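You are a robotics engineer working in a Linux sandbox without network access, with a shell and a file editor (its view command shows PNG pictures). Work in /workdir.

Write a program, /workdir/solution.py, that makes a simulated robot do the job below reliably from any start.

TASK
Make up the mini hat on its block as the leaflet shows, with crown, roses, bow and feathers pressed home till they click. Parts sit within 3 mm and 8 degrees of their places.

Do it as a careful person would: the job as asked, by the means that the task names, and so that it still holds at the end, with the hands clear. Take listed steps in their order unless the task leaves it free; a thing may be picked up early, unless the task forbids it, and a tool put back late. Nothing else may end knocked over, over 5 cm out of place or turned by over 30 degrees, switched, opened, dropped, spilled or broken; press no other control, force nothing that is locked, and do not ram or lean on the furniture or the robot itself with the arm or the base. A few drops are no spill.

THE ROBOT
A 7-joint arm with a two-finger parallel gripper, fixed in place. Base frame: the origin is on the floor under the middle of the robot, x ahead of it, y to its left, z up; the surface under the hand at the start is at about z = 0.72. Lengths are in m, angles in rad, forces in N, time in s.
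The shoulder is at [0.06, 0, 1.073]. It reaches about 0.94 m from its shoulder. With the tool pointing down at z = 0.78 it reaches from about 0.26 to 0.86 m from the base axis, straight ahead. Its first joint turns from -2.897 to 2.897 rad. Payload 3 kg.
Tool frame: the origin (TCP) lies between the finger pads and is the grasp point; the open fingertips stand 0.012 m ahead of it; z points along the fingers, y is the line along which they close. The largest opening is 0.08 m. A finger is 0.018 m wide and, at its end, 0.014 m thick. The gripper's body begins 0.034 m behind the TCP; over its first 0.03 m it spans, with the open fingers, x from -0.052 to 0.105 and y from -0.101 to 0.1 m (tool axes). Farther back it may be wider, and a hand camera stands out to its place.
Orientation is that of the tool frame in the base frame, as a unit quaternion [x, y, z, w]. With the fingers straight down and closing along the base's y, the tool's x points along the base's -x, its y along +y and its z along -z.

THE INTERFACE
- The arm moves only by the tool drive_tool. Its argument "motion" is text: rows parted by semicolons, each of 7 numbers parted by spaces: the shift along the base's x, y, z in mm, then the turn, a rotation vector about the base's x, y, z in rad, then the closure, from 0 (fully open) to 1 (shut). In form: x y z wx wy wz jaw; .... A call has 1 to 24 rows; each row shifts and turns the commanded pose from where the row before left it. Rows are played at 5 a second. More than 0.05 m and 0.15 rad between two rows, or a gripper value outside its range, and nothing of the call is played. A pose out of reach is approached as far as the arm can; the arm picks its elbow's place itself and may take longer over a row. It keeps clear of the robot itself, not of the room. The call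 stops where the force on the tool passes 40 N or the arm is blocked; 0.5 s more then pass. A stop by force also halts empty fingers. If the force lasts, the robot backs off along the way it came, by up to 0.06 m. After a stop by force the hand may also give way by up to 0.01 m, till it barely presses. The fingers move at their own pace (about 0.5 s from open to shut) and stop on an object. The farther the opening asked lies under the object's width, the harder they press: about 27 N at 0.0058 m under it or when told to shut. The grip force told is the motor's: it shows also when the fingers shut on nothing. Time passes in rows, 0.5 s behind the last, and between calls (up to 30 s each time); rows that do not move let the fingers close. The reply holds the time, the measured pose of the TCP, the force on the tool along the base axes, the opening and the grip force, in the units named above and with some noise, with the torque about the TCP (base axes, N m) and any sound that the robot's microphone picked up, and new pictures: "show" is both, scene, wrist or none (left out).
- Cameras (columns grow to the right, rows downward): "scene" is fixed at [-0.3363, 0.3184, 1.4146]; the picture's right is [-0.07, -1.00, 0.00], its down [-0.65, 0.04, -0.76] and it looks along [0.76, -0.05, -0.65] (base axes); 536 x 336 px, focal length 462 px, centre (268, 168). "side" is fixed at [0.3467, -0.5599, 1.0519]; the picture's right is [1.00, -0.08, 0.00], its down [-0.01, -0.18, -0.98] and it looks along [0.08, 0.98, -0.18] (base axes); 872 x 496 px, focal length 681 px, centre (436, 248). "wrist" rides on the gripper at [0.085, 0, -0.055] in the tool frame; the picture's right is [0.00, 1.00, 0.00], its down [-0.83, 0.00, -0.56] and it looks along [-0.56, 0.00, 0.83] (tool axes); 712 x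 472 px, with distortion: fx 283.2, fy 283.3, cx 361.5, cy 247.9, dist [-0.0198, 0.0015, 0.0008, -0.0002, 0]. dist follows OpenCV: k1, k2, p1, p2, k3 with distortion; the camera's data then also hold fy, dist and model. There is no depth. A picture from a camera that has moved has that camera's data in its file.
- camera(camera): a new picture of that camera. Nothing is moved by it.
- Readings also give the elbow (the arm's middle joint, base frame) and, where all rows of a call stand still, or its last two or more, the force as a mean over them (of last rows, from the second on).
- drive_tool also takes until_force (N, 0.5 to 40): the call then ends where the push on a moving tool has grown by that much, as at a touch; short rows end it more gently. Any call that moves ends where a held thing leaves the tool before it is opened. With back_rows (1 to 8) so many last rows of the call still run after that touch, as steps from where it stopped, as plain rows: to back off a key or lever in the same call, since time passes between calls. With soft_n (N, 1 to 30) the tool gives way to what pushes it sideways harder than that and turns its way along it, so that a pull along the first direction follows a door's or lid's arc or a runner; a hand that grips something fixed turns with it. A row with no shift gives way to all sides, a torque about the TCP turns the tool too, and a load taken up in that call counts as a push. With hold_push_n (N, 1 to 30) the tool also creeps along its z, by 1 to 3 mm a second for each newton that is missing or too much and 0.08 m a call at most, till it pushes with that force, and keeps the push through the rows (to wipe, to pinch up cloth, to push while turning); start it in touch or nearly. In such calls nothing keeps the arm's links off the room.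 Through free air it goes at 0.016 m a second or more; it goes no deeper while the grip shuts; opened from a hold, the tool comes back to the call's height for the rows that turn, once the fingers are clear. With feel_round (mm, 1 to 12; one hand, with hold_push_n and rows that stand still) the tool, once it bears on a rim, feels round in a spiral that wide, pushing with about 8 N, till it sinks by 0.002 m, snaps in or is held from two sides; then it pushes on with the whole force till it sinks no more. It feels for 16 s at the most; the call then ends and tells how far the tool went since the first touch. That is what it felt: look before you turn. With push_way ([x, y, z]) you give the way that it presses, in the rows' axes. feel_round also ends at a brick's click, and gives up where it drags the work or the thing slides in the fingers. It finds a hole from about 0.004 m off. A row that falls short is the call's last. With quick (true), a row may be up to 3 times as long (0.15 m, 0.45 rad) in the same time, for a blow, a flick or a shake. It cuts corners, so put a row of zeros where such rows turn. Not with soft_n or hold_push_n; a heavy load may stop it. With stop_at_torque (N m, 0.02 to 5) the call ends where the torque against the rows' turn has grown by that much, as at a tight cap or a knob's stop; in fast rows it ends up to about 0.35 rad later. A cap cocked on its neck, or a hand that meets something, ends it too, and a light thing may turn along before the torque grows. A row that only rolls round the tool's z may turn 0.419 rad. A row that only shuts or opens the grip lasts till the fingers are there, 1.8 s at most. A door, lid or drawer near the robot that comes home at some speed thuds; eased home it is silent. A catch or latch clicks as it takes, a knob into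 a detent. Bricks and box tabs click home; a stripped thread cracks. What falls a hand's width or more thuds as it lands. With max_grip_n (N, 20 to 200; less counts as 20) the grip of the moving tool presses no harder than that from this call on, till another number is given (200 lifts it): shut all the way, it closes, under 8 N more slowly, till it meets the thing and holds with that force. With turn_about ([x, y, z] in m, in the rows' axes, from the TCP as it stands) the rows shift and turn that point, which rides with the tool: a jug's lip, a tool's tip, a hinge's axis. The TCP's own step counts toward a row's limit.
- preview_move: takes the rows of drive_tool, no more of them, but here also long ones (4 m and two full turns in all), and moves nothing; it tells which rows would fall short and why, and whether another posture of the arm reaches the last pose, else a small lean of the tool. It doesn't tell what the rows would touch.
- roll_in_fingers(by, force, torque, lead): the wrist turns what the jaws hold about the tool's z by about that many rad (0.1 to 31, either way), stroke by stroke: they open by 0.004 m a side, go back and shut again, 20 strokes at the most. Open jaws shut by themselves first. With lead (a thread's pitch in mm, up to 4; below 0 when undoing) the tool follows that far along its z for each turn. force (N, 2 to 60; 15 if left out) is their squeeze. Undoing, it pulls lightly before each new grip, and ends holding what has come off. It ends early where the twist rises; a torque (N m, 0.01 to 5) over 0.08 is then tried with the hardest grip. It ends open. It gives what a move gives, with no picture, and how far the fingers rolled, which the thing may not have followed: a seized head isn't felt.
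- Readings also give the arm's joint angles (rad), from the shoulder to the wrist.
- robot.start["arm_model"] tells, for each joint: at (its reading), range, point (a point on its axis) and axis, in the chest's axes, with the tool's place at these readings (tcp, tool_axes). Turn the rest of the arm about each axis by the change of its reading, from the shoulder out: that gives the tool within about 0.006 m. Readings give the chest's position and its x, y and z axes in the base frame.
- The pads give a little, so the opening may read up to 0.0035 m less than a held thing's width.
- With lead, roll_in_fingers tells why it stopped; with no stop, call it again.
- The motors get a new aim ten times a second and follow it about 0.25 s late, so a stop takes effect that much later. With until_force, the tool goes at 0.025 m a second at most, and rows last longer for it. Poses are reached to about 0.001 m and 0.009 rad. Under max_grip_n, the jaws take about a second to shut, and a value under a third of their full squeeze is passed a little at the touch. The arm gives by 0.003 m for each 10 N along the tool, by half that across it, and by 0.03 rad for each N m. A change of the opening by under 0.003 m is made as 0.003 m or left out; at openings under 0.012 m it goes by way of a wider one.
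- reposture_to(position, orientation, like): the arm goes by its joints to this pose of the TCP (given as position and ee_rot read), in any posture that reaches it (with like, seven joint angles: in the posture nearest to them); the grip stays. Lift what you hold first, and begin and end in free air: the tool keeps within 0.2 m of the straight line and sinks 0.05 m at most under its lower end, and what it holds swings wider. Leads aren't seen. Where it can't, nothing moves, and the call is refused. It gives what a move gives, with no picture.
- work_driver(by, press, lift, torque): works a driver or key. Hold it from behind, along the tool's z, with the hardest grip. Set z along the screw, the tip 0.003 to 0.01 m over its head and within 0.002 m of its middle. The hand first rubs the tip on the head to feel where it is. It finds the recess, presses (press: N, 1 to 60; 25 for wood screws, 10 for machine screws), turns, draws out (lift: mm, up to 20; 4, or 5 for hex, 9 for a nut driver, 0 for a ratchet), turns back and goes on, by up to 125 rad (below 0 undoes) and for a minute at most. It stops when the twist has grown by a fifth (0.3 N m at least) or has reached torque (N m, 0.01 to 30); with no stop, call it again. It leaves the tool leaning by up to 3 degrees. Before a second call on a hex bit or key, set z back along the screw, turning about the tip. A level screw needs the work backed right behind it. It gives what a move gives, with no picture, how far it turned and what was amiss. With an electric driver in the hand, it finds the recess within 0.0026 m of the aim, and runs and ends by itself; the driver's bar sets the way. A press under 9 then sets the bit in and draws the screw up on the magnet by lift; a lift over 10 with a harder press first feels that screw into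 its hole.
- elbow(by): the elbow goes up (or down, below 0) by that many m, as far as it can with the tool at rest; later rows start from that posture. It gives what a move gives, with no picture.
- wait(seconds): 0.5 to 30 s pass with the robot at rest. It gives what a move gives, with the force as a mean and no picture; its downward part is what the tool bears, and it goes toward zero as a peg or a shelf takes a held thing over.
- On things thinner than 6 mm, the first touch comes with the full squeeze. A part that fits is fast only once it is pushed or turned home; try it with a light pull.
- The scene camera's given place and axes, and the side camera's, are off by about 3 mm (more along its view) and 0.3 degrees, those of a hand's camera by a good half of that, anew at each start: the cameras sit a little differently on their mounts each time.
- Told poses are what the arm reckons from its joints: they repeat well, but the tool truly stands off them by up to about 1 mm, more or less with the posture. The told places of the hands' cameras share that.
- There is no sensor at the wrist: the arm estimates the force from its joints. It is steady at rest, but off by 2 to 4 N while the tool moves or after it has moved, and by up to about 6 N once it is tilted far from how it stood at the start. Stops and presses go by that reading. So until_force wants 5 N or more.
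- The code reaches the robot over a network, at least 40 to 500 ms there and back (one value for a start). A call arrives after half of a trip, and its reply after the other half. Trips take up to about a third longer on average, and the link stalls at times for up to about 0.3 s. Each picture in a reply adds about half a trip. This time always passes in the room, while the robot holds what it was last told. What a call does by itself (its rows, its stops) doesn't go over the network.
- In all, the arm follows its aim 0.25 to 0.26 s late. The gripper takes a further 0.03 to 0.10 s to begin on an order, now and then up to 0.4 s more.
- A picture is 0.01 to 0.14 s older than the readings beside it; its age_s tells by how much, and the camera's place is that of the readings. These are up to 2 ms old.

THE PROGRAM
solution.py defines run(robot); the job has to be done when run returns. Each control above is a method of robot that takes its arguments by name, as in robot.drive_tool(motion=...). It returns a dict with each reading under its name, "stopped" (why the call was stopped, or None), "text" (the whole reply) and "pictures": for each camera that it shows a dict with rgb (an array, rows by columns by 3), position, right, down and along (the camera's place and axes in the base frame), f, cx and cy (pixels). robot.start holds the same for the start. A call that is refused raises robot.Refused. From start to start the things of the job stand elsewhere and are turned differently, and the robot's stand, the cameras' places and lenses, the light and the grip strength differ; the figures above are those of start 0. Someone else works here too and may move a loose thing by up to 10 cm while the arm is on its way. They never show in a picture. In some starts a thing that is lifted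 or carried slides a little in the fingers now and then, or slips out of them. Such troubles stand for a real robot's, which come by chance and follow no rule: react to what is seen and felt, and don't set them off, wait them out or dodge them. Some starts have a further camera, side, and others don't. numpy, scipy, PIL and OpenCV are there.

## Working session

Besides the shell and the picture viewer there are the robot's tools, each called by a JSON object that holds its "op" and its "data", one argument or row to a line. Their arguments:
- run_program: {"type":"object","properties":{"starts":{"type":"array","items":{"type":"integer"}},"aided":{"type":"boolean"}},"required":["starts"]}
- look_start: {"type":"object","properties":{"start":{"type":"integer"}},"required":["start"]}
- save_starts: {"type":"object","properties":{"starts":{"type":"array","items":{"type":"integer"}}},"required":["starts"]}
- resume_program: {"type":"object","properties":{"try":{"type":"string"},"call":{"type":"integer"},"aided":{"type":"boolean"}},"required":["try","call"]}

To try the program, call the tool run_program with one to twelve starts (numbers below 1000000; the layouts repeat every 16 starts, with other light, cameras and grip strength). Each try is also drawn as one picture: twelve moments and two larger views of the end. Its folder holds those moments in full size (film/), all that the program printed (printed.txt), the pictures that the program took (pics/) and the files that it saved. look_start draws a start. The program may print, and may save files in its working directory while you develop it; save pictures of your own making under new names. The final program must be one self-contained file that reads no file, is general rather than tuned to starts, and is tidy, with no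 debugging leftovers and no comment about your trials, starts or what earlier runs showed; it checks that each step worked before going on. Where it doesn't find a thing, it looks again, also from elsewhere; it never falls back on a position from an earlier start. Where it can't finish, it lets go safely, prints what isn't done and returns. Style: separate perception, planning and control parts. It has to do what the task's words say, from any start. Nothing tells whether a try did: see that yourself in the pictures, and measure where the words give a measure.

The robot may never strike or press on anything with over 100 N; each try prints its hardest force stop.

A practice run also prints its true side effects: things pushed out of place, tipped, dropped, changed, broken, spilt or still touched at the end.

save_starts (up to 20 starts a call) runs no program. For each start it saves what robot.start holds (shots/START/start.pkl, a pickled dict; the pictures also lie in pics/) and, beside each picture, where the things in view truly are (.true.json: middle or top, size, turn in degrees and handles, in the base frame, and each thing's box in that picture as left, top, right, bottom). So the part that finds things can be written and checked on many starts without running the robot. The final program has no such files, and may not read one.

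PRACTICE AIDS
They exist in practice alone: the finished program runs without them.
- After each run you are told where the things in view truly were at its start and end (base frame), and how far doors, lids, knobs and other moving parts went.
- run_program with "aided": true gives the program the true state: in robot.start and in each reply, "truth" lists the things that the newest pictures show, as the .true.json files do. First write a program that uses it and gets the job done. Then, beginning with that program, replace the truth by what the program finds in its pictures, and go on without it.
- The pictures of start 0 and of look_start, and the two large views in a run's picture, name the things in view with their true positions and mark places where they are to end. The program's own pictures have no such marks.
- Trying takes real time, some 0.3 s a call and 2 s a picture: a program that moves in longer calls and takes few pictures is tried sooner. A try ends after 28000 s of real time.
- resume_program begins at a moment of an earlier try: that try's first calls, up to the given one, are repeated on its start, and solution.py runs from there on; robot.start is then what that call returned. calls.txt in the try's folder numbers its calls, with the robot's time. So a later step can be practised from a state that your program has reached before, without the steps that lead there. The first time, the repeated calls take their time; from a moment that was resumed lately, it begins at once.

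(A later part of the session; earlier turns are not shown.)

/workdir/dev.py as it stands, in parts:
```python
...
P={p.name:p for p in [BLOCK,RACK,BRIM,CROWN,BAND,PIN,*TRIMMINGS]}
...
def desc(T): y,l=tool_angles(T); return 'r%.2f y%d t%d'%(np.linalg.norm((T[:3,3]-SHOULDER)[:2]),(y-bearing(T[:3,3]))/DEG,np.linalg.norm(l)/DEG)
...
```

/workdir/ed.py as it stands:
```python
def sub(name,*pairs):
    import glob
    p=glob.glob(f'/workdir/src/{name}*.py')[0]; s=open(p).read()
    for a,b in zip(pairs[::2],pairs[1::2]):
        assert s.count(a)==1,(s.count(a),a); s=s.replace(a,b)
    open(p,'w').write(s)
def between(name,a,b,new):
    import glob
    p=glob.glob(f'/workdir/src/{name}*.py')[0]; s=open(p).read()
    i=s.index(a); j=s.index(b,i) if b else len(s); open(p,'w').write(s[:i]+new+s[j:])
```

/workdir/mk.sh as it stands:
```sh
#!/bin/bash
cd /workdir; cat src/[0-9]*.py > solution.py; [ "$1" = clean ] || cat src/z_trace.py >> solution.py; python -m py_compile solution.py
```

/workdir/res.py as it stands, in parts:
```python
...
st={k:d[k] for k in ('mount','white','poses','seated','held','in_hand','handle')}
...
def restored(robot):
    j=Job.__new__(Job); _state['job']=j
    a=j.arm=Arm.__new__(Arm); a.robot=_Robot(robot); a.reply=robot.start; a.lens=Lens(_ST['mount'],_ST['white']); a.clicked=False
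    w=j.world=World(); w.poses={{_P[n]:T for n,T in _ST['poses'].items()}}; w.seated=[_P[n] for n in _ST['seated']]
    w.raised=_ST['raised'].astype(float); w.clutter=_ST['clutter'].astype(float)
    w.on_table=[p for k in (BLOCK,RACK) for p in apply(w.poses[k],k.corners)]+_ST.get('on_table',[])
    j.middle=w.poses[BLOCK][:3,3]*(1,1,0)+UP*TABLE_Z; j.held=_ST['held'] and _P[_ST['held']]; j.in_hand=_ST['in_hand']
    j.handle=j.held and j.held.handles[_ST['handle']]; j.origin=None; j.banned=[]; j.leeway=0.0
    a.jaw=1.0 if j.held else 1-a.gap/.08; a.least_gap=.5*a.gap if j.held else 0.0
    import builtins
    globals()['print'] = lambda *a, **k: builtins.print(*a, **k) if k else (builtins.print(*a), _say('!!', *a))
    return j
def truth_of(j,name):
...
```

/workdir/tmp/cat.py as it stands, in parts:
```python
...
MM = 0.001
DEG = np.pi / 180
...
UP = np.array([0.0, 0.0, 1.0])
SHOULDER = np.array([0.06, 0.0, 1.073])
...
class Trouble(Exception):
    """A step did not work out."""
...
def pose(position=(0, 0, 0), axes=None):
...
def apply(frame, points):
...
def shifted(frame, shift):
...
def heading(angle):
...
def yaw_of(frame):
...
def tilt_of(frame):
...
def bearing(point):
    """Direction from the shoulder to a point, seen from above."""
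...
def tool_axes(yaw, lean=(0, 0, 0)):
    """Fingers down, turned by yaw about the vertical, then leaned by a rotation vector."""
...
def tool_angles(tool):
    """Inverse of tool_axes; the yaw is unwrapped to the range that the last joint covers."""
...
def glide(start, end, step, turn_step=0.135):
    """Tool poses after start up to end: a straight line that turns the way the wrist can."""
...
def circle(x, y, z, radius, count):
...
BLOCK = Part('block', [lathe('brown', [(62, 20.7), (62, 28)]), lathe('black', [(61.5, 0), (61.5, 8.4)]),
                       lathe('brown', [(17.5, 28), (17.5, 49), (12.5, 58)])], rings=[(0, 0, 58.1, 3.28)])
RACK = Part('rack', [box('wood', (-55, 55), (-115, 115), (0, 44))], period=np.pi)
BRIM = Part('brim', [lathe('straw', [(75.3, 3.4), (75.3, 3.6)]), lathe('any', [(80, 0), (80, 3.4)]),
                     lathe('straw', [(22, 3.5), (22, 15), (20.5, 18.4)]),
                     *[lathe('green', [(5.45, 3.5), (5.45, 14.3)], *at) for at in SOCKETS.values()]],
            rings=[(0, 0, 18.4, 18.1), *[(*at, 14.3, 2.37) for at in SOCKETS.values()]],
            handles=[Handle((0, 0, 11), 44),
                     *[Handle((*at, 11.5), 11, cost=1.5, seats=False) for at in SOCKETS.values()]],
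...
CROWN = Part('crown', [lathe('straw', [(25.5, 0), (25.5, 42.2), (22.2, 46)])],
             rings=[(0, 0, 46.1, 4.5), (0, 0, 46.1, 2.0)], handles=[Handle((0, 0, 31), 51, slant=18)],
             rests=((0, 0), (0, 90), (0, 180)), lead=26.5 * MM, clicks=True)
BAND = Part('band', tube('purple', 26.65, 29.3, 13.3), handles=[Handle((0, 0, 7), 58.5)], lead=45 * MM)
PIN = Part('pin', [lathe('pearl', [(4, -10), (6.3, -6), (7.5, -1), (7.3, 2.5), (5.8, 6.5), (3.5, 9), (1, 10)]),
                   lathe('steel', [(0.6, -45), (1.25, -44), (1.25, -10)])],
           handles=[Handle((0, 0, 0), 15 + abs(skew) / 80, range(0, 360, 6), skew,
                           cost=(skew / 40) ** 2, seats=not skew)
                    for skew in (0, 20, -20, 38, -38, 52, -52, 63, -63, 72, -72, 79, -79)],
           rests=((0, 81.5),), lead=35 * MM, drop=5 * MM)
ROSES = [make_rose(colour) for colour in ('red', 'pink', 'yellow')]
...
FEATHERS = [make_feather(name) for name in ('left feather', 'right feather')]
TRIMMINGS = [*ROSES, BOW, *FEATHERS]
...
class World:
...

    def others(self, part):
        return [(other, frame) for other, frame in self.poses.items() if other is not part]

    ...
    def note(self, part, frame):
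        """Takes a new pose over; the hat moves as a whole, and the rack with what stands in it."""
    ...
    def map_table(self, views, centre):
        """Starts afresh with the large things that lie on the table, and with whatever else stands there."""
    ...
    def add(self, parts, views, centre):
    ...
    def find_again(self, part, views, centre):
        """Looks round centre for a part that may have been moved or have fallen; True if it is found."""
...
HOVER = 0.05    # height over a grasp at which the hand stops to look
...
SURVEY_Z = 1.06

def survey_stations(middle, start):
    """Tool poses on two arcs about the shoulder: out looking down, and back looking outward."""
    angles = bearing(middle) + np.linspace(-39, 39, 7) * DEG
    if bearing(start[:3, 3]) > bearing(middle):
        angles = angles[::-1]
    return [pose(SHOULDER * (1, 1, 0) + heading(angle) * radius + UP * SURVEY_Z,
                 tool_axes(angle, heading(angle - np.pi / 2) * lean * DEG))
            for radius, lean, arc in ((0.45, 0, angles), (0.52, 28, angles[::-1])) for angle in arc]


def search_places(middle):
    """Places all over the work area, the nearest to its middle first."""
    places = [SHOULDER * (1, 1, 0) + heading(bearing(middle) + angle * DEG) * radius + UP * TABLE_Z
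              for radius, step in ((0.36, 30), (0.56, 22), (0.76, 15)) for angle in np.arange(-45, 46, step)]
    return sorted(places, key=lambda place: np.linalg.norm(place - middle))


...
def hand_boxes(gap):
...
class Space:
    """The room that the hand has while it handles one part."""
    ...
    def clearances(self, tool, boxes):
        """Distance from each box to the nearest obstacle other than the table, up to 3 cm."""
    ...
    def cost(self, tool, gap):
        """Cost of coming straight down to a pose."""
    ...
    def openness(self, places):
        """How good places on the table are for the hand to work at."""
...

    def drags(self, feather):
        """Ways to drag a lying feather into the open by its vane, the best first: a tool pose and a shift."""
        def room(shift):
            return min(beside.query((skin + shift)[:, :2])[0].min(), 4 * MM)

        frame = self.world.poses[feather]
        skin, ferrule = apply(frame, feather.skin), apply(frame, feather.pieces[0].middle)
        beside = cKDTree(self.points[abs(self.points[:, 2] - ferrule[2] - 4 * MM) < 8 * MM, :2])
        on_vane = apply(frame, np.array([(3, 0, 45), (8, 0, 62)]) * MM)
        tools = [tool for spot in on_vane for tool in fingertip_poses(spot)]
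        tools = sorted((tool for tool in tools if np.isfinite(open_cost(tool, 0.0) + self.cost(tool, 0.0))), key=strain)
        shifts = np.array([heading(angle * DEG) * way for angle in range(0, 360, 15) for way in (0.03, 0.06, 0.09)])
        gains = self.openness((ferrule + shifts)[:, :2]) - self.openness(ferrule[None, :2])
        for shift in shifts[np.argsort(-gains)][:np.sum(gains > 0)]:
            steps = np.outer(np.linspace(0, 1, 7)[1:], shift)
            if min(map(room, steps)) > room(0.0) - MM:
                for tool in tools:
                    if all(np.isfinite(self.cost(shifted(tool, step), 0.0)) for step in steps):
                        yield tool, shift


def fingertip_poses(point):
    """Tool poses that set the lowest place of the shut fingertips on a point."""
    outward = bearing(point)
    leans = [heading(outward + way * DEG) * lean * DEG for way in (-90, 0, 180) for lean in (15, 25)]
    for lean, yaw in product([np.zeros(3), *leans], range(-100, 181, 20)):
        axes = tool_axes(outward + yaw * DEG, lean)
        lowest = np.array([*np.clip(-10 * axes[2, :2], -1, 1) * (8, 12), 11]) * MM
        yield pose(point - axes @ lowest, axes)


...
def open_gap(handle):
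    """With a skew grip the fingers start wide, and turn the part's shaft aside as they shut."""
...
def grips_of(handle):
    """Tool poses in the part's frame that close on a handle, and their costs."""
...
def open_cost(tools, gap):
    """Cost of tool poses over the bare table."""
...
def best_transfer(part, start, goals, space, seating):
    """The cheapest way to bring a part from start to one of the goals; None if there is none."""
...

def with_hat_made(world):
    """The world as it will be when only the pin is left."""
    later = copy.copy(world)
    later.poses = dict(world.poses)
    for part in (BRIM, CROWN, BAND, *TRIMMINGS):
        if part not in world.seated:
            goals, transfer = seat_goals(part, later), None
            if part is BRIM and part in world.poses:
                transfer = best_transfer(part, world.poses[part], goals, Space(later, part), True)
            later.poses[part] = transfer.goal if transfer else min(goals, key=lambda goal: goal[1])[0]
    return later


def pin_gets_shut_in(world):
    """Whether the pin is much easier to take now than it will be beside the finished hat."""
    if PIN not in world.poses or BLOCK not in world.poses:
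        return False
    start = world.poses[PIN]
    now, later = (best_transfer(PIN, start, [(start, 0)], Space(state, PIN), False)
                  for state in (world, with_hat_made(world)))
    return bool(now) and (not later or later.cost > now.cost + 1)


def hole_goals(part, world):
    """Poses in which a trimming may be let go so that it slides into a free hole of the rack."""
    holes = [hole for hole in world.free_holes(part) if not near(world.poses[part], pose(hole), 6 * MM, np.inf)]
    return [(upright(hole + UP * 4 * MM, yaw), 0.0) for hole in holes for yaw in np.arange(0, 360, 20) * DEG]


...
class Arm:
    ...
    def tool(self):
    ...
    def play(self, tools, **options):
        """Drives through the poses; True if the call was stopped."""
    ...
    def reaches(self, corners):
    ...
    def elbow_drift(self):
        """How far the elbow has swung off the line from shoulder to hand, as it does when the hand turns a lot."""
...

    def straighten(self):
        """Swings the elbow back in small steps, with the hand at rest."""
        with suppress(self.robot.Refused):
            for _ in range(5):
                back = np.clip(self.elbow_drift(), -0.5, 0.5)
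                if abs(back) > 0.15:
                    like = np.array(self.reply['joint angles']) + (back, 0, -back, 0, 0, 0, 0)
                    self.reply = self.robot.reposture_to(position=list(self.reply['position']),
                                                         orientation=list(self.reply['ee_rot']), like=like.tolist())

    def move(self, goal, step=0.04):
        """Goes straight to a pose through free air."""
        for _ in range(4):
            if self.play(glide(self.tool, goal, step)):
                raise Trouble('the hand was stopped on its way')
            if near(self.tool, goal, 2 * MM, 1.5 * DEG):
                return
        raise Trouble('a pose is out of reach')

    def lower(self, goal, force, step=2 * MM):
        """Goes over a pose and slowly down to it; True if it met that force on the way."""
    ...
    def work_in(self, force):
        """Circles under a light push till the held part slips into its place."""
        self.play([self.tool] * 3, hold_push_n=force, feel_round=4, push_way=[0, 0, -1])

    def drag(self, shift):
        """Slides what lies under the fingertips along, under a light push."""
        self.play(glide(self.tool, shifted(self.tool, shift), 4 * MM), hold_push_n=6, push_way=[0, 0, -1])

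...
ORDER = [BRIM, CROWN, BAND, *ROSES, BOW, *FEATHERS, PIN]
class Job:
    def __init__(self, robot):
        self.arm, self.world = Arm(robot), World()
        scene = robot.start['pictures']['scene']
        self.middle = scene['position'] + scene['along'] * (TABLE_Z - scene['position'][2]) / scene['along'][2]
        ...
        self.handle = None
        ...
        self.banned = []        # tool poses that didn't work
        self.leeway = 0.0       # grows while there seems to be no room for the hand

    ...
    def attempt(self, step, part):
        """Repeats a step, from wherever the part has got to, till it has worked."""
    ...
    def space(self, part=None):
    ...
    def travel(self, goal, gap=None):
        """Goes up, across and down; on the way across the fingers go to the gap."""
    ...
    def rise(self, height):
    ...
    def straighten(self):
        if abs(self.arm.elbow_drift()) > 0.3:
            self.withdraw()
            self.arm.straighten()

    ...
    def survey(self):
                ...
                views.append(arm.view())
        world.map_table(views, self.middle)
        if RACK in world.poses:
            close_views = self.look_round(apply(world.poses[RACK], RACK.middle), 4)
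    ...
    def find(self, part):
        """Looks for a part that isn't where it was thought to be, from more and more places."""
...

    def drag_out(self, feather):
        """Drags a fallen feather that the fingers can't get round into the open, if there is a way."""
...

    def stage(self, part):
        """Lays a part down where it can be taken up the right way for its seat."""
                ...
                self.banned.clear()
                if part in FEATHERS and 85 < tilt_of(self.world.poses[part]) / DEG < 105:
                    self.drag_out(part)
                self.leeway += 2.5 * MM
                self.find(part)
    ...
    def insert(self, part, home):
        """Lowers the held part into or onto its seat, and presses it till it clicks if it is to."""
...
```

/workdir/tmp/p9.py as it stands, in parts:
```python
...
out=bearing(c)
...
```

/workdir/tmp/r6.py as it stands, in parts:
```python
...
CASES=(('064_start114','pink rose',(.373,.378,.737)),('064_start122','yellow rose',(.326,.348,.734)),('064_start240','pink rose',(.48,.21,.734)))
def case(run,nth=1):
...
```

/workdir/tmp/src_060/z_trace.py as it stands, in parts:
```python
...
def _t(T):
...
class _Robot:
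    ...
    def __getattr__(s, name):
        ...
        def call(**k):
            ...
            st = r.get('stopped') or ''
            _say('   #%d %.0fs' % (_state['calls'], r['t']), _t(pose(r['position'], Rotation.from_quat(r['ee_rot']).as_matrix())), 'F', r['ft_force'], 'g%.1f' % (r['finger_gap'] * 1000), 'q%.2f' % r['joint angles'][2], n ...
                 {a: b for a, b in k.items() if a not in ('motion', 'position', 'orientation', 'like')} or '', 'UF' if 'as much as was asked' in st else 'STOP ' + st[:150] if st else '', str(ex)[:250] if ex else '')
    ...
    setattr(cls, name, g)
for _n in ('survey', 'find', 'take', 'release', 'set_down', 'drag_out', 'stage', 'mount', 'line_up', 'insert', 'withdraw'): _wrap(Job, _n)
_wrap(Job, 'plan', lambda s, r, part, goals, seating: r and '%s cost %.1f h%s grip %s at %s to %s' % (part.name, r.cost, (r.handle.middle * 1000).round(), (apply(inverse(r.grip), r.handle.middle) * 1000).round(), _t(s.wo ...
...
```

```bash
cd /workdir && cat > tmp/e34.py <<'EOF'
from ed import *
between('60', '    def straighten(self):', '    def move(', '''    def tangled(self):
        """Whether the elbow stays far off, or the wrist has turned over, so that the joints soon meet their ends."""
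        return abs(self.elbow_drift()) > 0.6 or abs(self.reply['joint angles'][4]) > 2

    def reposture(self, tool, like):
        with suppress(self.robot.Refused):
            self.reply = self.robot.reposture_to(position=tool[:3, 3].tolist(), like=list(map(float, like)),
                                                 orientation=Rotation.from_matrix(tool[:3, :3]).as_quat().tolist())

    def straighten(self):
        """Swings the elbow back in small steps, with the hand at rest; failing that, goes up to a plain posture."""
        for _ in range(5):
            back = np.clip(self.elbow_drift(), -0.5, 0.5)
            if abs(back) > 0.15:
                self.reposture(self.tool, np.add(self.reply['joint angles'], (back, 0, -back, 0, 0, 0, 0)))
        if self.tangled():
            outward = bearing(self.tool[:3, 3])
            self.reposture(station(outward, 0.45, 0), (outward, -0.3, 0, 2.4, 0, 1, 0))

''')
between('50', 'def survey_stations(', 'def search_places(', '''def station(angle, radius, lean):
    """A tool pose high over the table, at a bearing and a distance from the shoulder, leaning outward by degrees."""
    return pose(SHOULDER * (1, 1, 0) + heading(angle) * radius + UP * SURVEY_Z,
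                tool_axes(angle, heading(angle - np.pi / 2) * lean * DEG))


def survey_stations(middle, start):
    """Tool poses on two arcs about the shoulder: out looking down, and back looking outward."""
    angles = bearing(middle) + np.linspace(-39, 39, 7) * DEG
    if bearing(start[:3, 3]) > bearing(middle):
        angles = angles[::-1]
    return [station(angle, 0.45, 0) for angle in angles] + [station(angle, 0.52, 28) for angle in angles[::-1]]


''')
sub('70', "        if abs(self.arm.elbow_drift()) > 0.3:\n", "        if abs(self.arm.elbow_drift()) > 0.3 or self.arm.tangled():\n",
 "        world.map_table(views, self.middle)\n", "        if len(views) < 2:\n            raise Trouble('the arm cannot look the table over')\n        world.map_table(views, self.middle)\n")
EOF
PYTHONPATH=. python tmp/e34.py && sed -i "s/'q%.2f' % r\['joint angles'\]\[2\]/'q%.2f,%.1f' % (r['joint angles'][2], r['joint angles'][4])/" src/z_trace.py && cat > tmp/e35.py <<'EOF'
def run(robot):
    j=restored(robot)
    j.arm.jaw=1-j.arm.gap/.08
    j.world.seated.append(ROSES[0])
    j.attempt(j.mount,ROSES[1])
    print('done', [p.name for p in j.world.seated])
EOF
python res.py 064_start245 213 tmp/e35.py
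```

```text
(no output)
```

{"op": "resume_program", "data": {
  "try": "064_start245",
  "call": 213
}}

```text
start 245: the program ran to its end; ended at 397 s after 29 calls; force stops 0; side effects: none; picture: runs/067_start245/film.png
truly, at the start (base frame, m): hat block middle [0.194, 0.453, 0.749], turned 126.0 degrees; straw hat brim middle [-0.032, 0.419, 0.729], turned 19.0 degrees; hat band middle [0.022, 0.6, 0.726], turned 105.0 degrees; pearl hatpin middle [0.308, 0.378, 0.725], turned -28.0 degrees; straw hat crown middle [0.249, 0.596, 0.743], turned 56.0 degrees; hat feather middle [0.361, 0.625, 0.799], turned 22.0 degrees; hat rose middle [0.476, 0.477, 0.769], turned 22.0 degrees; hat rose middle [0.398, 0.511, 0.769], turned 22.0 degrees; hat rose middle [0.42, 0.455, 0.769], turned 22.0 degrees; hat bow middle [0.454, 0.533, 0.768], turned 22.0 degrees; hat feather middle [0.416, 0.647, 0.799], turned 22.0 degrees; trimmings block middle [0.415, 0.55, 0.742], turned 22.0 degrees
truly, at the end (base frame, m): hat block middle [0.194, 0.453, 0.749], turned 126.0 degrees; straw hat brim middle [0.193, 0.453, 0.757], turned 73.0 degrees; hat band middle [0.193, 0.453, 0.759], turned 59.0 degrees; pearl hatpin middle [0.308, 0.378, 0.725], turned -28.0 degrees; straw hat crown middle [0.193, 0.453, 0.775], turned 24.0 degrees; hat feather middle [0.361, 0.625, 0.799], turned 22.0 degrees; hat rose middle [0.191, 0.401, 0.767], turned 89.0 degrees; hat rose middle [0.232, 0.419, 0.767], turned 73.0 degrees; hat rose middle [0.42, 0.455, 0.769], turned 22.0 degrees; hat bow middle [0.454, 0.533, 0.768], turned 22.0 degrees; hat feather middle [0.416, 0.647, 0.799], turned 22.0 degrees; trimmings block middle [0.415, 0.55, 0.742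], turned 22.0 degrees; mini hat leaflet middle [0.18, 0.789, 0.853], turned 0.0 degrees
done ['brim', 'crown', 'band', 'red rose', 'pink rose']
```

```bash
cd /workdir && head -30 runs/067_start245/log.txt | cut -c1-200; sed -n '/!! DROP/,$p' runs/064_start122/log.txt | grep -v "^   #" | head -40 | cut -c1-200
```

```text
> mount pink rose
> withdraw
   #214 355s [195.2 398.0 928.3 y63 l46] F [1.0, -1.5, -1.6] g32.6 q0.98,-2.6    
   #215 356s [195.3 398.2 928.5 y63 l46] F [1.2, -1.4, -1.6] g32.6 q0.98,-2.6 reposture_to   
   #216 356s [195.3 398.2 928.5 y63 l46] F [1.1, -1.3, -1.7] g32.6 q0.98,-2.6 reposture_to   
   #217 357s [195.3 398.2 928.5 y63 l46] F [1.2, -1.3, -1.6] g32.6 q0.98,-2.6 reposture_to   
   #218 358s [195.3 398.2 928.5 y63 l46] F [1.2, -1.3, -1.7] g32.6 q0.98,-2.6 reposture_to   
   #219 359s [195.3 398.2 928.5 y63 l46] F [1.2, -1.4, -1.6] g32.6 q0.98,-2.6 reposture_to   
   #220 364s [204.7 426.2 1059.6 y-0 l0] F [0.9, 1.6, -1.0] g32.6 q0.03,0.0 reposture_to   
  plan pink rose cost 0.6 h[ 0.  0. 11.] grip [0. 0. 6.] at [397.2 510.3 781.0 y40 l0] to [232.3 419.0 779.4 y81 l0] (0.8s)
> take pink rose
   #222 366s [397.9 509.4 1059.0 y41 l0] F [0.1, 1.0, -0.6] g40.6 q-0.08,0.0    
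   #223 370s [396.4 511.5 831.7 y40 l0] F [-0.7, -1.5, 0.0] g40.6 q-0.07,0.1    
   #224 370s [396.3 511.3 832.0 y40 l0] F [-0.8, -1.6, 0.2] g40.6 q-0.07,0.1  {'show': 'wrist'}  
  confirm pink rose True [397.6 510.1 764.1 y21.8 t0.0] m0.61(s0.62 c0.95 n57)  (0.1s)
   #225 372s [397.7 509.6 821.6 y40 l0] F [-0.6, -0.1, -0.1] g40.6 q-0.10,0.1    
   #226 374s [397.1 510.5 784.3 y40 l0] F [0.6, -0.9, 0.7] g40.6 q-0.08,0.1  {'until_force': 7}  
   #227 376s [397.5 510.3 781.4 y40 l0] F [-0.3, -0.9, 0.4] g40.6 q-0.09,0.1  {'until_force': 7}  
   #228 377s [397.5 510.3 781.5 y40 l0] F [-0.2, -0.8, 0.1] g25.6 q-0.09,0.1    
   #229 379s [397.5 510.1 791.4 y40 l0] F [0.5, -0.9, -1.2] g25.6 q-0.09,0.1  {'until_force': 5}  
   #230 380s [397.5 510.0 811.9 y40 l0] F [-0.7, 0.2, -0.4] g25.6 q-0.09,0.1    
   #231 381s [397.7 510.0 811.8 y40 l0] F [-0.6, 0.2, -0.3] g25.6 q-0.09,0.1  {'show': 'wrist'}  
  held pink rose m0.13(s0.21 c0.39 n64) d[-0.  -0.1 10.3] r[ 0. -0.  0.]; m0.69(s0.83 c0.70 n60) d[-0.1 -0.  -0.1] r[ 0.1 -0.5  0.2]; 
> line_up pink rose
   #232 382s [398.0 510.4 832.3 y40 l0] F [-1.0, -0.1, -0.4] g25.6 q-0.09,0.1    
   #233 385s [231.9 418.3 830.7 y81 l0] F [3.3, 0.2, 0.7] g25.6 q0.13,-0.1    
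   #234 386s [232.5 419.3 804.6 y81 l1] F [0.8, -0.3, 1.1] g25.6 q0.07,-0.1    
   #235 387s [232.3 419.2 804.8 y81 l1] F [0.7, -0.1, 1.0] g25.6 q0.07,-0.1  {'show': 'wrist'}  
  held pink rose m0.19(s0.29 c0.41 n63) d[ 0.   0.1 10.3] r[ 0. -0.  0.]; m0.79(s0.83 c0.91 n61) d[ 0.  -0.1  0.1] r[ 0.4 -0.7 -0.5]; 
  confirm brim True [193.4 452.9 748.2 y73.4 t0.1] m0.64(s0.76 c0.71 n249)  (0.1s)
!! DROP yellow rose at 0.58 [296.0 340.2 831.2 y108 l0]
!! yellow rose: it slipped out of the fingers
> release
> find yellow rose
> withdraw
  confirm rack True [406.9 328.3 720.0 y-46.2 t0.0] m0.71(s0.74 c0.93 n261)  (0.1s)
  search yellow rose [450.2 325.7 764.0 y-46.2 t0.0] m0.00 (0.3s)
  find_again yellow rose True [324.9 347.8 739.0 y180.0 t180.0]  (4.9s)
> mount yellow rose
  plan None (0.0s)
> stage yellow rose
  plan None (0.1s)
  plan None (2.0s)
> find yellow rose
  confirm rack True [406.7 328.4 720.0 y-46.2 t0.0] m0.65(s0.69 c0.89 n244)  (0.2s)
  search yellow rose [363.4 330.5 764.0 y-46.2 t0.0] m0.00 (0.3s)
  find_again yellow rose True [325.5 346.7 739.0 y180.0 t180.0]  (11.3s)
!! yellow rose: the hand has no way to take it
> mount yellow rose
  plan None (0.0s)
> stage yellow rose
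  plan None (0.1s)
  plan None (2.1s)
> find yellow rose
  confirm rack True [407.0 327.9 720.0 y-46.5 t0.0] m0.60(s0.64 c0.88 n229)  (0.2s)
  search yellow rose [365.9 329.5 764.0 y-46.5 t0.0] m0.00 (0.3s)
  find_again yellow rose True [325.0 347.2 739.0 y180.0 t180.0]  (23.2s)
!! yellow rose: the hand has no way to take it
> mount yellow rose
> withdraw
  plan None (0.0s)
> stage yellow rose
  plan None (0.1s)
  plan None (2.0s)
> find yellow rose
  confirm rack True [406.8 328.2 720.0 y-46.2 t0.0] m0.70(s0.73 c0.91 n244)  (0.1s)
  search yellow rose [363.0 330.7 764.0 y-46.2 t0.0] m0.00 (0.3s)
  find_again yellow rose True [325.5 346.6 739.0 y180.0 t180.0]  (13.2s)
!! yellow rose: the hand has no way to take it
> mount yellow rose
```

```bash
cd /workdir && cat tmp/ln4.py | head -30; cat > tmp/r15.py <<'EOF'
import sys; sys.path.insert(0,'/workdir'); sys.path.insert(0,'/workdir/tmp')
from r6 import *
w,vs=case('064_start122'); p=ROSES[2]; print(w.find_again(p,vs,np.array([.326,.348,.734])))
sp=Space(w,p); S=w.poses[p]; out=[]
for h in p.handles:
    g,c=grips_of(h); c=c+open_cost(S@g,open_gap(h))
    for gi in g[np.isfinite(c)]:
        cl=sp.clearances(S@gi,hand_boxes(open_gap(h))); out.append((cl.min(),cl,S@gi))
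out.sort(key=lambda e:-e[0]); print(len(out))
for m,cl,T in out[:8]: print((cl*1000).round(1),(T[:3,3]*1000).round(),np.round(tool_angles(T)[0]/DEG),(tool_angles(T)[1]/DEG).round())
im=np.full((700,700,3),255,np.uint8)
for q in sorted(sp.points,key=lambda q:q[2]):
    cv2.circle(im,(int((q[0]-.326)*2000+350),int(350-(q[1]-.348)*2000)),3,(int(255-min(255,(q[2]-.72)*2000)),100,int(min(255,(q[2]-.72)*2000))),-1)
for q in apply(S,p.skin): cv2.circle(im,(int((q[0]-.326)*2000+350),int(350-(q[1]-.348)*2000)),2,(0,200,200),-1)
cv2.imwrite('/workdir/tmp/ch.png',np.hstack([im,cv2.resize(vs[0].rgb[:,:,::-1],(1056,700))]))
EOF
python tmp/r15.py
```

```text
import sys; sys.path.insert(0,'/workdir')
from dev import *
def st(run):
    a,b,c,d,e=pickle.load(open(f'/workdir/tmp/st_{run}.pkl','rb')); w=World(); w.poses={P[n]:F for n,F in a.items()}; w.seated=[P[n] for n in b]; w.clutter=c; w.on_table=d; return w,P[e]
if __name__=='__main__':
  for run in ('057_start241','057_start243','050_start128','057_start242'):
    w,part=st(run); T=w.poses[part]
    for lee in (0,.005,.01):
        sp=Space(w,part,(),lee); out=[]
        for goals in (hole_goals(part,w),staging_goals(part,w,[]),[(T,0)]):
            t=best_transfer(part,T,goals,sp,False); out.append(t and '%.1f h%s %s'%(t.cost,t.handle.middle*1000,desc(T@t.grip)))
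        print(run,lee,out,[(desc(a),(s*1000).round()) for a,s in islice(sp.drags(part),1)])
True
569
[13.9  0.   0.   0.   0.   0.   0.  20.9  0. ] [327. 347. 735.] -15.0 [12. 43. -0.]
[12.7  0.   0.   0.   0.   0.   0.  22.3  0. ] [328. 346. 737.] -15.0 [12. 43. -0.]
[12.5  2.6  0.   0.   0.  13.4  0.  24.4 24.6] [329. 346. 735.] -15.0 [ 6. 24. -0.]
[15.5  6.5  0.   0.   0.  13.5  0.  23.3 25.7] [324. 348. 735.] -15.0 [ 6. 24. -0.]
[15.5  5.8  0.   0.   0.  15.3  0.  25.3 25.7] [325. 347. 737.] -15.0 [ 6. 24. -0.]
[14.6 10.   0.   0.   0.5 24.5  7.   4.1 30. ] [327. 347. 736.] -15.0 [ 3. 12. -0.]
[13.  12.   0.   0.   0.  23.5  6.   2.1 30. ] [323. 348. 735.] -15.0 [ 3. 12. -0.]
[13.  12.1  0.   0.   1.4 25.4  7.9  4.1 30. ] [323. 348. 737.] -15.0 [ 3. 12. -0.]
```

View /workdir/tmp/ch.png

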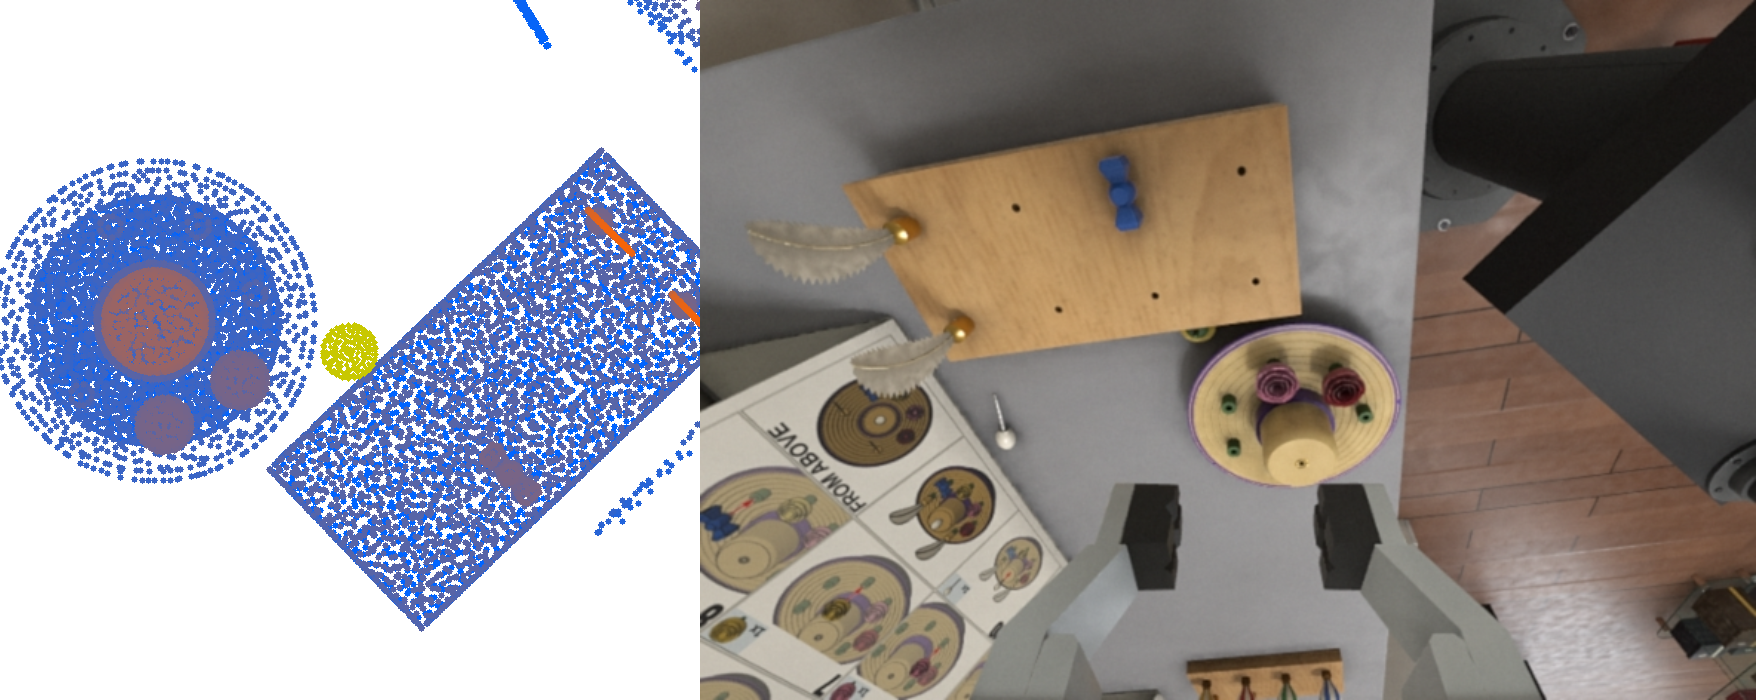

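```bash
cd /workdir && cat > tmp/e36.py <<'EOF'
def run(robot):
    j=restored(robot); a=j.arm; w=j.world
    a.jaw=1-a.gap/.08
    rack=w.poses[RACK]; sp=Space(w,RACK)
    tools=sorted(fingertip_poses(apply(rack,(0,0,.044))),key=strain)
    tool=[t for t in tools if np.isfinite(sp.cost(t,0))][0]
    shift=rack[:3,0]*.012
    print(_t(tool),shift, truth_of(j,'trimmings'))
    j.travel(shifted(tool,UP*.02),MM)
    for f in (8,15,25):
        a.lower(shifted(tool,-UP*4*MM),5,1.5*MM)
        a.play([a.tool]*3,hold_push_n=f,push_way=[0,0,-1])
        a.play(glide(a.tool,shifted(a.tool,shift),4*MM),hold_push_n=f,push_way=[0,0,-1]); print(f,a.reply['ft_force'],_t(a.tool))
        tool=shifted(tool,shift); j.rise(.02); print(truth_of(j,'trimmings'))
EOF
python res.py 064_start122 190 tmp/e36.py
```

```text
(no output)
```

{"op": "resume_program", "data": {
  "try": "064_start122",
  "call": 190,
  "aided": true
}}

```text
start 122: the program ran to its end; ended at 311 s after 21 calls; force stops 0; side effects: none; picture: runs/068_start122/film.png
truly, at the start (base frame, m): hat block middle [0.229, 0.363, 0.749], turned 42.0 degrees; straw hat brim middle [0.075, 0.528, 0.729], turned 62.0 degrees; hat band middle [0.185, 0.644, 0.726], turned -71.0 degrees; pearl hatpin middle [0.411, 0.524, 0.725], turned -145.0 degrees; straw hat crown middle [0.367, 0.452, 0.743], turned -118.0 degrees; hat feather middle [0.456, 0.407, 0.799], turned -46.0 degrees; hat rose middle [0.362, 0.244, 0.769], turned -46.0 degrees; hat rose middle [0.364, 0.329, 0.769], turned -46.0 degrees; hat rose middle [0.321, 0.288, 0.769], turned -46.0 degrees; hat bow middle [0.406, 0.286, 0.768], turned -46.0 degrees; hat feather middle [0.498, 0.363, 0.799], turned -46.0 degrees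; trimmings block middle [0.407, 0.328, 0.742], turned -46.0 degrees
truly, at the end (base frame, m): hat block middle [0.229, 0.363, 0.749], turned 42.0 degrees; straw hat brim middle [0.229, 0.363, 0.757], turned 80.0 degrees; hat band middle [0.229, 0.363, 0.759], turned -93.0 degrees; pearl hatpin middle [0.411, 0.524, 0.725], turned -145.0 degrees; straw hat crown middle [0.229, 0.363, 0.775], turned -143.0 degrees; hat feather middle [0.484, 0.389, 0.799], turned -46.0 degrees; hat rose middle [0.233, 0.311, 0.767], turned 80.0 degrees; hat rose middle [0.271, 0.333, 0.767], turned 81.0 degrees; hat rose middle [0.326, 0.348, 0.734], turned 171.0 degrees; hat bow middle [0.433, 0.268, 0.768], turned -46.0 degrees; hat feather middle [0.525, 0.345, 0.799], turned -46.0 degrees; trimmings block middle [0.434, 0.31, 0.742], turned -46.0 degrees; mini hat leaflet middle [0.425, 0.688, 0.853], turned -44.0 degrees
[406.9 328.0 775.0 y20 l0] [ 0.00826462 -0.00870035  0.        ] [([407.0, 328.0, 742.0], -46.0, 0)]
8 [-4.8, 3.2, 8.7] [414.2 321.7 776.3 y21 l0]
[([414.0, 322.0, 742.0], -45.0, 0)]
15 [-2.5, 0.5, 15.2] [424.7 312.5 776.4 y23 l0]
[([424.0, 316.0, 742.0], -46.0, 0)]
25 [-1.2, 2.6, 23.6] [434.3 305.4 776.3 y24 l0]
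[([434.0, 310.0, 742.0], -46.0, 0)]
```

```bash
cd /workdir && cat > tmp/e37.py <<'EOF'
from ed import *
between('50', '    def drags(', 'def fingertip_poses(', '''    def drags(self, thing, spots, shifts):
        """Ways to slide a thing under the fingertips, set on one of its spots (mm): a tool pose and a shift."""
        def room(shift):
            return min(beside.query((skin + shift)[:, :2])[0].min(), 4 * MM)

        frame = self.world.poses[thing]
        skin = apply(frame, thing.skin)
        heights = self.points[:, 2] - skin[:, 2].min()
        beside = cKDTree(self.points[(heights > 1.5 * MM) & (heights < max(0.75 * np.ptp(skin[:, 2]), 0.017)), :2])
        tools = [tool for spot in apply(frame, np.array(spots) * MM) for tool in fingertip_poses(spot)]
        tools = sorted((tool for tool in tools if np.isfinite(open_cost(tool, 0.0) + self.cost(tool, 0.0))), key=strain)
        for shift in shifts:
            steps = np.outer(np.linspace(0, 1, 7)[1:], shift)
            if room(shift) > 3 * MM and min(map(room, steps)) > room(0.0) - MM:
                spaces = [Space(with_moved(self.world, thing, step), thing, (), self.leeway) for step in steps]
                for tool in tools:
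                    if all(np.isfinite(space.cost(shifted(tool, step), 0.0)) for step, space in zip(steps, spaces)):
                        yield tool, shift

    def feather_drags(self, feather):
        """Ways to drag a lying feather into the open by its vane, the best first."""
        ferrule = apply(self.world.poses[feather], feather.pieces[0].middle)
        shifts = np.array([heading(angle * DEG) * way for angle in range(0, 360, 15) for way in (0.03, 0.06, 0.09)])
        gains = self.openness((ferrule + shifts)[:, :2]) - self.openness(ferrule[None, :2])
        return self.drags(feather, [(3, 0, 45), (8, 0, 62)], shifts[np.argsort(-gains)][:np.sum(gains > 0)])

    def rack_drags(self, part):
        """Ways to slide the rack a little so that the hand gets at a part, the best first."""
        shifts = np.array([heading(yaw_of(self.world.poses[RACK]) + angle * DEG) * 0.035 for angle in range(0, 360, 30)])
        costs = np.array([taking_cost(part, with_moved(self.world, RACK, shift)) for shift in shifts])
        return self.drags(RACK, [(0, 0, 44)], shifts[np.argsort(costs)][:np.sum(np.isfinite(costs))])


''')
between('50', 'def with_hat_made(', '    for part in (BRIM, CROWN, BAND, *TRIMMINGS):', '''def taking_cost(part, world):
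    """Cost of just lifting a part; inf where the hand can't."""
    start = world.poses[part]
    transfer = best_transfer(part, start, [(start, 0)], Space(world, part), False)
    return transfer.cost if transfer else np.inf


def with_moved(world, thing, shift):
    """The world as it will be when a thing has been slid along."""
    later = world.copy()
    later.note(thing, shifted(world.poses[thing], shift))
    return later


def with_hat_made(world):
    """The world as it will be when only the pin is left."""
    later = world.copy()
''')
between('50', '    if PIN not in world.poses or BLOCK', 'def hole_goals(', '''    return (PIN in world.poses and BLOCK in world.poses
            and taking_cost(PIN, with_hat_made(world)) > taking_cost(PIN, world) + 1)


''')
sub('40', '''    def others(self, part):''', '''    def copy(self):
        twin = copy.copy(self)
        twin.poses = dict(self.poses)
        return twin

    def others(self, part):''')
sub('60', '''    def drag(self, shift):''', '''    def drag(self, shift, force):''', 'hold_push_n=6,', 'hold_push_n=force,')
between('70', '    def drag_out(', '    def stage(', '''    def slide(self, thing, ways, force):
        """Slides a thing under the fingertips; False if the arm can follow none of the ways."""
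        for tool, shift in islice(ways, 10):
            if self.arm.reaches([shifted(tool, UP * 0.1), tool, shifted(tool, shift)]):
                self.travel(shifted(tool, UP * 0.02), MM)
                self.arm.lower(shifted(tool, -UP * 4 * MM), 5, 1.5 * MM)
                self.arm.drag(shift, force)
                self.world.note(thing, shifted(self.world.poses[thing], shift))
                self.rise(HOVER)
                return True
        return False

    def make_room(self, part):
        """Helps the hand to get at a part: a lying feather is dragged out, or else the rack is eased away, once."""
        poses = self.world.poses
        if part in FEATHERS and 85 < tilt_of(poses[part]) / DEG < 105:
            if self.slide(part, self.space(part).feather_drags(part), 6):
                return
        if RACK in poses and not self.rack_slid and np.isinf(taking_cost(part, self.world)):
            self.rack_slid = self.slide(RACK, self.space(RACK).rack_drags(part), 10)

''')
sub('70', '''                if part in FEATHERS and 85 < tilt_of(self.world.poses[part]) / DEG < 105:
                    self.drag_out(part)
''', '''                self.make_room(part)
''', '''        self.leeway = 0.0       # grows''', '''        self.rack_slid = False
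        self.leeway = 0.0       # grows''')
EOF
PYTHONPATH=. python tmp/e37.py && sed -i "s/'drag_out'/'slide'/" src/z_trace.py && sed -i 's/j.leeway=0.0/j.leeway=0.0; j.rack_slid=False/' res.py && ./mk.sh && cat > tmp/r16.py <<'EOF'
import sys,time; sys.path.insert(0,'/workdir'); sys.path.insert(0,'/workdir/tmp')
from r6 import *
from ln4 import st
C=[(r,*st(r)) for r in ('057_start241','057_start243','050_start128','057_start242')]
for run,name,at in CASES:
    w,vs=case(run); w.find_again(P[name],vs,np.array(at)); C.append((run,w,P[name]))
for run,w,p in C:
    t=time.time()
    print(run,p.name,round(tilt_of(w.poses[p])/DEG),'take %.1f'%taking_cost(p,w),'feather',[(desc(a),(s*1000).round()) for a,s in islice(Space(w,p).feather_drags(p),1)] if p in FEATHERS else '',
      'rack',[(desc(a),(s*1000).round(),round(taking_cost(p,with_moved(w,RACK,s)),1)) for a,s in islice(Space(w,RACK).rack_drags(p),1)],'%.1fs'%(time.time()-t))
EOF
python tmp/r16.py; awk 'length>120' src/[0-9]*.py
```

```text
057_start241 right feather 118 take 3.9 feather [('r0.67 y0 t0', array([ 42., -42.,   0.]))] rack [('r0.58 y40 t0', array([ 24., -25.,   0.]), np.float64(3.9))] 36.6s
057_start243 left feather 115 take 1.5 feather [('r0.57 y-40 t0', array([29.,  8.,  0.]))] rack [('r0.53 y40 t0', array([ 26., -23.,   0.]), np.float64(1.2))] 15.0s
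050_start128 right feather 120 take 5.1 feather [] rack [('r0.57 y40 t0', array([ 26., -24.,   0.]), np.float64(5.1))] 34.4s
057_start242 left feather 94 take inf feather [] rack [] 5.1s
064_start114 pink rose 150 take 2.7 feather  rack [('r0.52 y39 t0', array([ 23., -27.,   0.]), np.float64(1.3))] 5.0s
064_start122 yellow rose 180 take inf feather  rack [('r0.48 y39 t0', array([-10., -34.,   0.]), np.float64(2.3))] 22.3s
064_start240 pink rose 180 take 1.4 feather  rack [('r0.57 y40 t0', array([ 26., -24.,   0.]), np.float64(0.8))] 10.4s
        shifts = np.array([heading(yaw_of(self.world.poses[RACK]) + angle * DEG) * 0.035 for angle in range(0, 360, 30)])
```

```bash
cd /workdir && cat > tmp/r17.py <<'EOF'
import sys,time; sys.path.insert(0,'/workdir'); sys.path.insert(0,'/workdir/tmp')
from r6 import *
from ln4 import st
w,p=st('057_start242'); S=w.poses[p]; c=apply(S,p.middle); sp=Space(w,p)
im=np.full((700,700,3),255,np.uint8)
for q in sorted(sp.points,key=lambda q:q[2]):
    cv2.circle(im,(int((q[0]-c[0])*1500+350),int(350-(q[1]-c[1])*1500)),2,(int(255-min(255,(q[2]-.72)*2000)),100,int(min(255,(q[2]-.72)*2000))),-1)
for q in apply(S,p.skin): cv2.circle(im,(int((q[0]-c[0])*1500+350),int(350-(q[1]-c[1])*1500)),2,(0,200,200),-1)
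cv2.imwrite('/workdir/tmp/ch.png',im)
for a in range(0,360,30):
  for d in (.035,.042):
    s=heading(yaw_of(w.poses[RACK])+a*DEG)*d; l=with_moved(w,RACK,s)
    if s@(w.poses[RACK][:3,3]-c)>0:
        print((s*1000).round(),[ (lambda t:t and round(t.cost,1))(best_transfer(p,S,[(S,0)],Space(l,p,(),lee),False)) for lee in (0,.005,.01)],[(desc(a),(s*1000).round()) for a,s in islice(Space(l,p).feather_drags(p),1)],
          [desc(a) for a,_ in islice(Space(w,RACK).drags(RACK,[(0,0,44)],[s]),1)],flush=True)
EOF
python tmp/r17.py
```

```text
[ 23. -27.   0.] [None, None, np.float64(6.5)] [('r0.57 y80 t0', array([ -8., -29.,   0.]))] ['r0.52 y40 t0']
[ 27. -32.   0.] [None, None, np.float64(6.0)] [('r0.57 y80 t0', array([ -0., -30.,   0.]))] ['r0.52 y40 t0']
[ 33. -12.   0.] [None, None, np.float64(5.9)] [('r0.57 y-20 t0', array([26., 15.,  0.]))] ['r0.52 y40 t0']
[ 40. -14.   0.] [None, None, np.float64(5.7)] [('r0.57 y-20 t0', array([26., 15.,  0.]))] ['r0.52 y40 t0']
[34.  6.  0.] [None, None, None] [('r0.57 y-20 t0', array([21., 21.,  0.]))] ['r0.52 y40 t0']
[41.  7.  0.] [None, None, None] [('r0.59 y-20 t0', array([21., 21.,  0.]))] []
[-27. -23.   0.] [None, None, None] [] []
[-32. -27.   0.] [None, None, None] [] []
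[-12. -33.   0.] [None, None, None] [] ['r0.52 y40 t0']
[-14. -40.   0.] [None, None, None] [] ['r0.52 y40 t0']
[  6. -34.   0.] [None, None, np.float64(6.4)] [('r0.57 y80 t0', array([ -8., -29.,   0.]))] ['r0.52 y40 t0']
[  7. -41.   0.] [None, None, np.float64(6.1)] [('r0.57 y80 t0', array([ -8., -29.,   0.]))] ['r0.52 y40 t0']
```

View /workdir/tmp/ch.png

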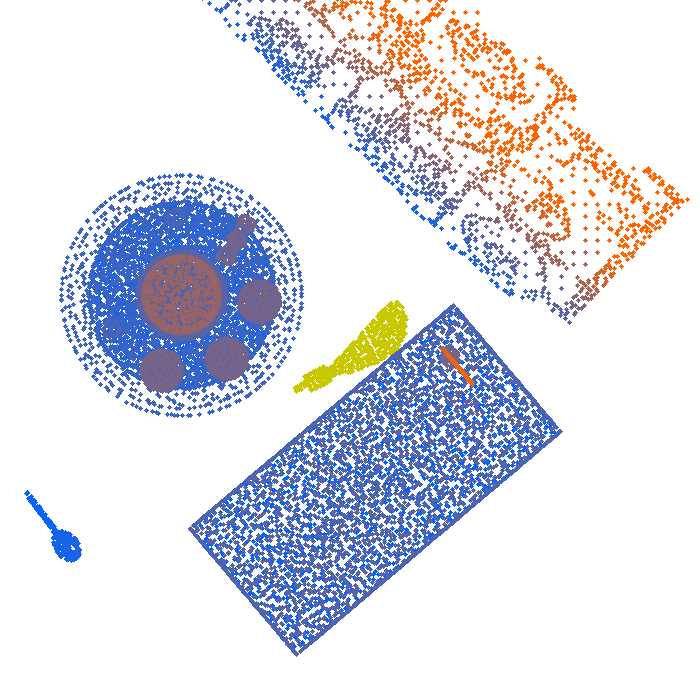

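```bash
cd /workdir && cat > tmp/e38.py <<'EOF'
from ed import *
between('50', '    def rack_drags(', 'def fingertip_poses(', '''    def rack_drags(self, part):
        """Ways to slide the rack a little away from a part that lies close beside it, the best first."""
        rack, place = self.world.poses[RACK], apply(self.world.poses[part], part.pieces[0].middle)
        plan = cKDTree(apply(rack, RACK.skin)[:, :2])
        shifts = np.array([heading(yaw_of(rack) + angle * DEG) * 0.035 for angle in range(0, 360, 15)])
        apart = plan.query(place[:2])[0]
        gains = plan.query((place - shifts)[:, :2])[0] - apart
        return self.drags(RACK, [(0, 0, 44)], shifts[np.argsort(-gains)][:np.sum(gains > 0.02) * (apart < 0.06)])


''')
EOF
PYTHONPATH=. python tmp/e38.py && ./mk.sh && python tmp/r16.py; awk 'length>120' src/[0-9]*.py; cat > tmp/e39.py <<'EOF'
def run(robot):
    j=restored(robot)
    j.arm.jaw=1-j.arm.gap/.08
    part=[p for p in ORDER if p not in j.world.seated][0]
    j.find(part)
    j.attempt(j.mount,part)
    print('done', [p.name for p in j.world.seated])
EOF
python res.py 064_start122 190 tmp/e39.py; grep -n "DROP" -A14 runs/057_start242/log.txt | cut -c1-150 | head -60
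```

```text
057_start241 right feather 118 take 3.9 feather [('r0.67 y0 t0', array([ 42., -42.,   0.]))] rack [] 3.8s
057_start243 left feather 115 take 1.5 feather [('r0.57 y-40 t0', array([29.,  8.,  0.]))] rack [('r0.53 y40 t0', array([ 26., -23.,   0.]), np.float64(1.2))] 3.1s
050_start128 right feather 120 take 5.1 feather [] rack [] 4.2s
057_start242 left feather 94 take inf feather [] rack [('r0.52 y40 t0', array([ 23., -27.,   0.]), inf)] 2.2s
064_start114 pink rose 150 take 2.7 feather  rack [('r0.52 y39 t0', array([ 23., -27.,   0.]), np.float64(1.3))] 1.2s
064_start122 yellow rose 180 take inf feather  rack [] 2.9s
064_start240 pink rose 180 take 1.4 feather  rack [('r0.57 y40 t0', array([ 26., -24.,   0.]), np.float64(0.8))] 1.0s
324:!! DROP left feather at 0.57 [383.0 418.4 907.0 y-40 l0]
325-   #241 417s [383.1 418.4 906.9 y-40 l0] F [-0.3, 0.3, 0.3] g10.6 q-0.56    {'heard': 'thud'}
326-   #242 419s [383.1 418.4 906.9 y-40 l0] F [-0.3, 0.3, 0.2] g0.0 q-0.56    
327-!! left feather: it slipped out of the fingers
328-> release
329-   #243 420s [383.0 418.4 906.9 y-40 l0] F [-0.3, 0.3, 0.2] g13.9 q-0.56    
330-   #244 422s [382.9 418.0 956.4 y-40 l0] F [0.7, 0.8, 0.7] g13.9 q-0.57    
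331-> find left feather
332-> withdraw
333-   #245 424s [382.6 418.6 1056.3 y-40 l0] F [-0.1, -0.4, 0.0] g13.9 q-0.55    
334-   #246 426s [382.5 418.8 1056.1 y-40 l0] F [0.5, 0.8, 0.5] g13.9 q-0.23 reposture_to   
335-   #247 427s [382.5 418.7 1056.3 y-40 l0] F [0.4, 0.7, 0.4] g13.9 q-0.23 reposture_to   
336-   #248 428s [382.5 418.7 1056.3 y-40 l0] F [0.4, 0.6, 0.5] g13.9 q-0.23 reposture_to   
337-   #249 430s [382.5 418.7 1056.3 y-40 l0] F [0.4, 0.7, 0.5] g13.9 q-0.23 reposture_to   
338-   #250 431s [382.5 418.7 1056.3 y-40 l0] F [0.4, 0.6, 0.4] g13.9 q-0.23 reposture_to   
```

{"op": "resume_program", "data": {
  "try": "064_start122",
  "call": 190
}}

```text
start 122: the program ran to its end; ended at 533 s after 103 calls; force stops 0; side effects: none; picture: runs/069_start122/film.png
truly, at the start (base frame, m): hat block middle [0.229, 0.363, 0.749], turned 42.0 degrees; straw hat brim middle [0.075, 0.528, 0.729], turned 62.0 degrees; hat band middle [0.185, 0.644, 0.726], turned -71.0 degrees; pearl hatpin middle [0.411, 0.524, 0.725], turned -145.0 degrees; straw hat crown middle [0.367, 0.452, 0.743], turned -118.0 degrees; hat feather middle [0.456, 0.407, 0.799], turned -46.0 degrees; hat rose middle [0.362, 0.244, 0.769], turned -46.0 degrees; hat rose middle [0.364, 0.329, 0.769], turned -46.0 degrees; hat rose middle [0.321, 0.288, 0.769], turned -46.0 degrees; hat bow middle [0.406, 0.286, 0.768], turned -46.0 degrees; hat feather middle [0.498, 0.363, 0.799], turned -46.0 degrees; trimmings block middle [0.407, 0.328, 0.742], turned -46.0 degrees
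truly, at the end (base frame, m): hat block middle [0.229, 0.363, 0.749], turned 42.0 degrees; straw hat brim middle [0.228, 0.362, 0.757], turned 80.0 degrees; hat band middle [0.228, 0.362, 0.759], turned -93.0 degrees; pearl hatpin middle [0.411, 0.524, 0.725], turned -145.0 degrees; straw hat crown middle [0.228, 0.362, 0.775], turned -143.0 degrees; hat feather middle [0.481, 0.385, 0.799], turned -47.0 degrees; hat rose middle [0.232, 0.31, 0.767], turned 80.0 degrees; hat rose middle [0.27, 0.332, 0.767], turned 81.0 degrees; hat rose middle [0.278, 0.375, 0.767], turned -103.0 degrees; hat bow middle [0.43, 0.264, 0.768], turned -47.0 degrees; hat feather middle [0.522, 0.341, 0.799], turned -47.0 degrees; trimmings block middle [0.431, 0.307, 0.742], turned -47.0 degrees; mini hat leaflet middle [0.425, 0.688, 0.853], turned -44.0 degrees
yellow rose: the hand has no way to take it
done ['brim', 'crown', 'band', 'red rose', 'pink rose', 'yellow rose']
```

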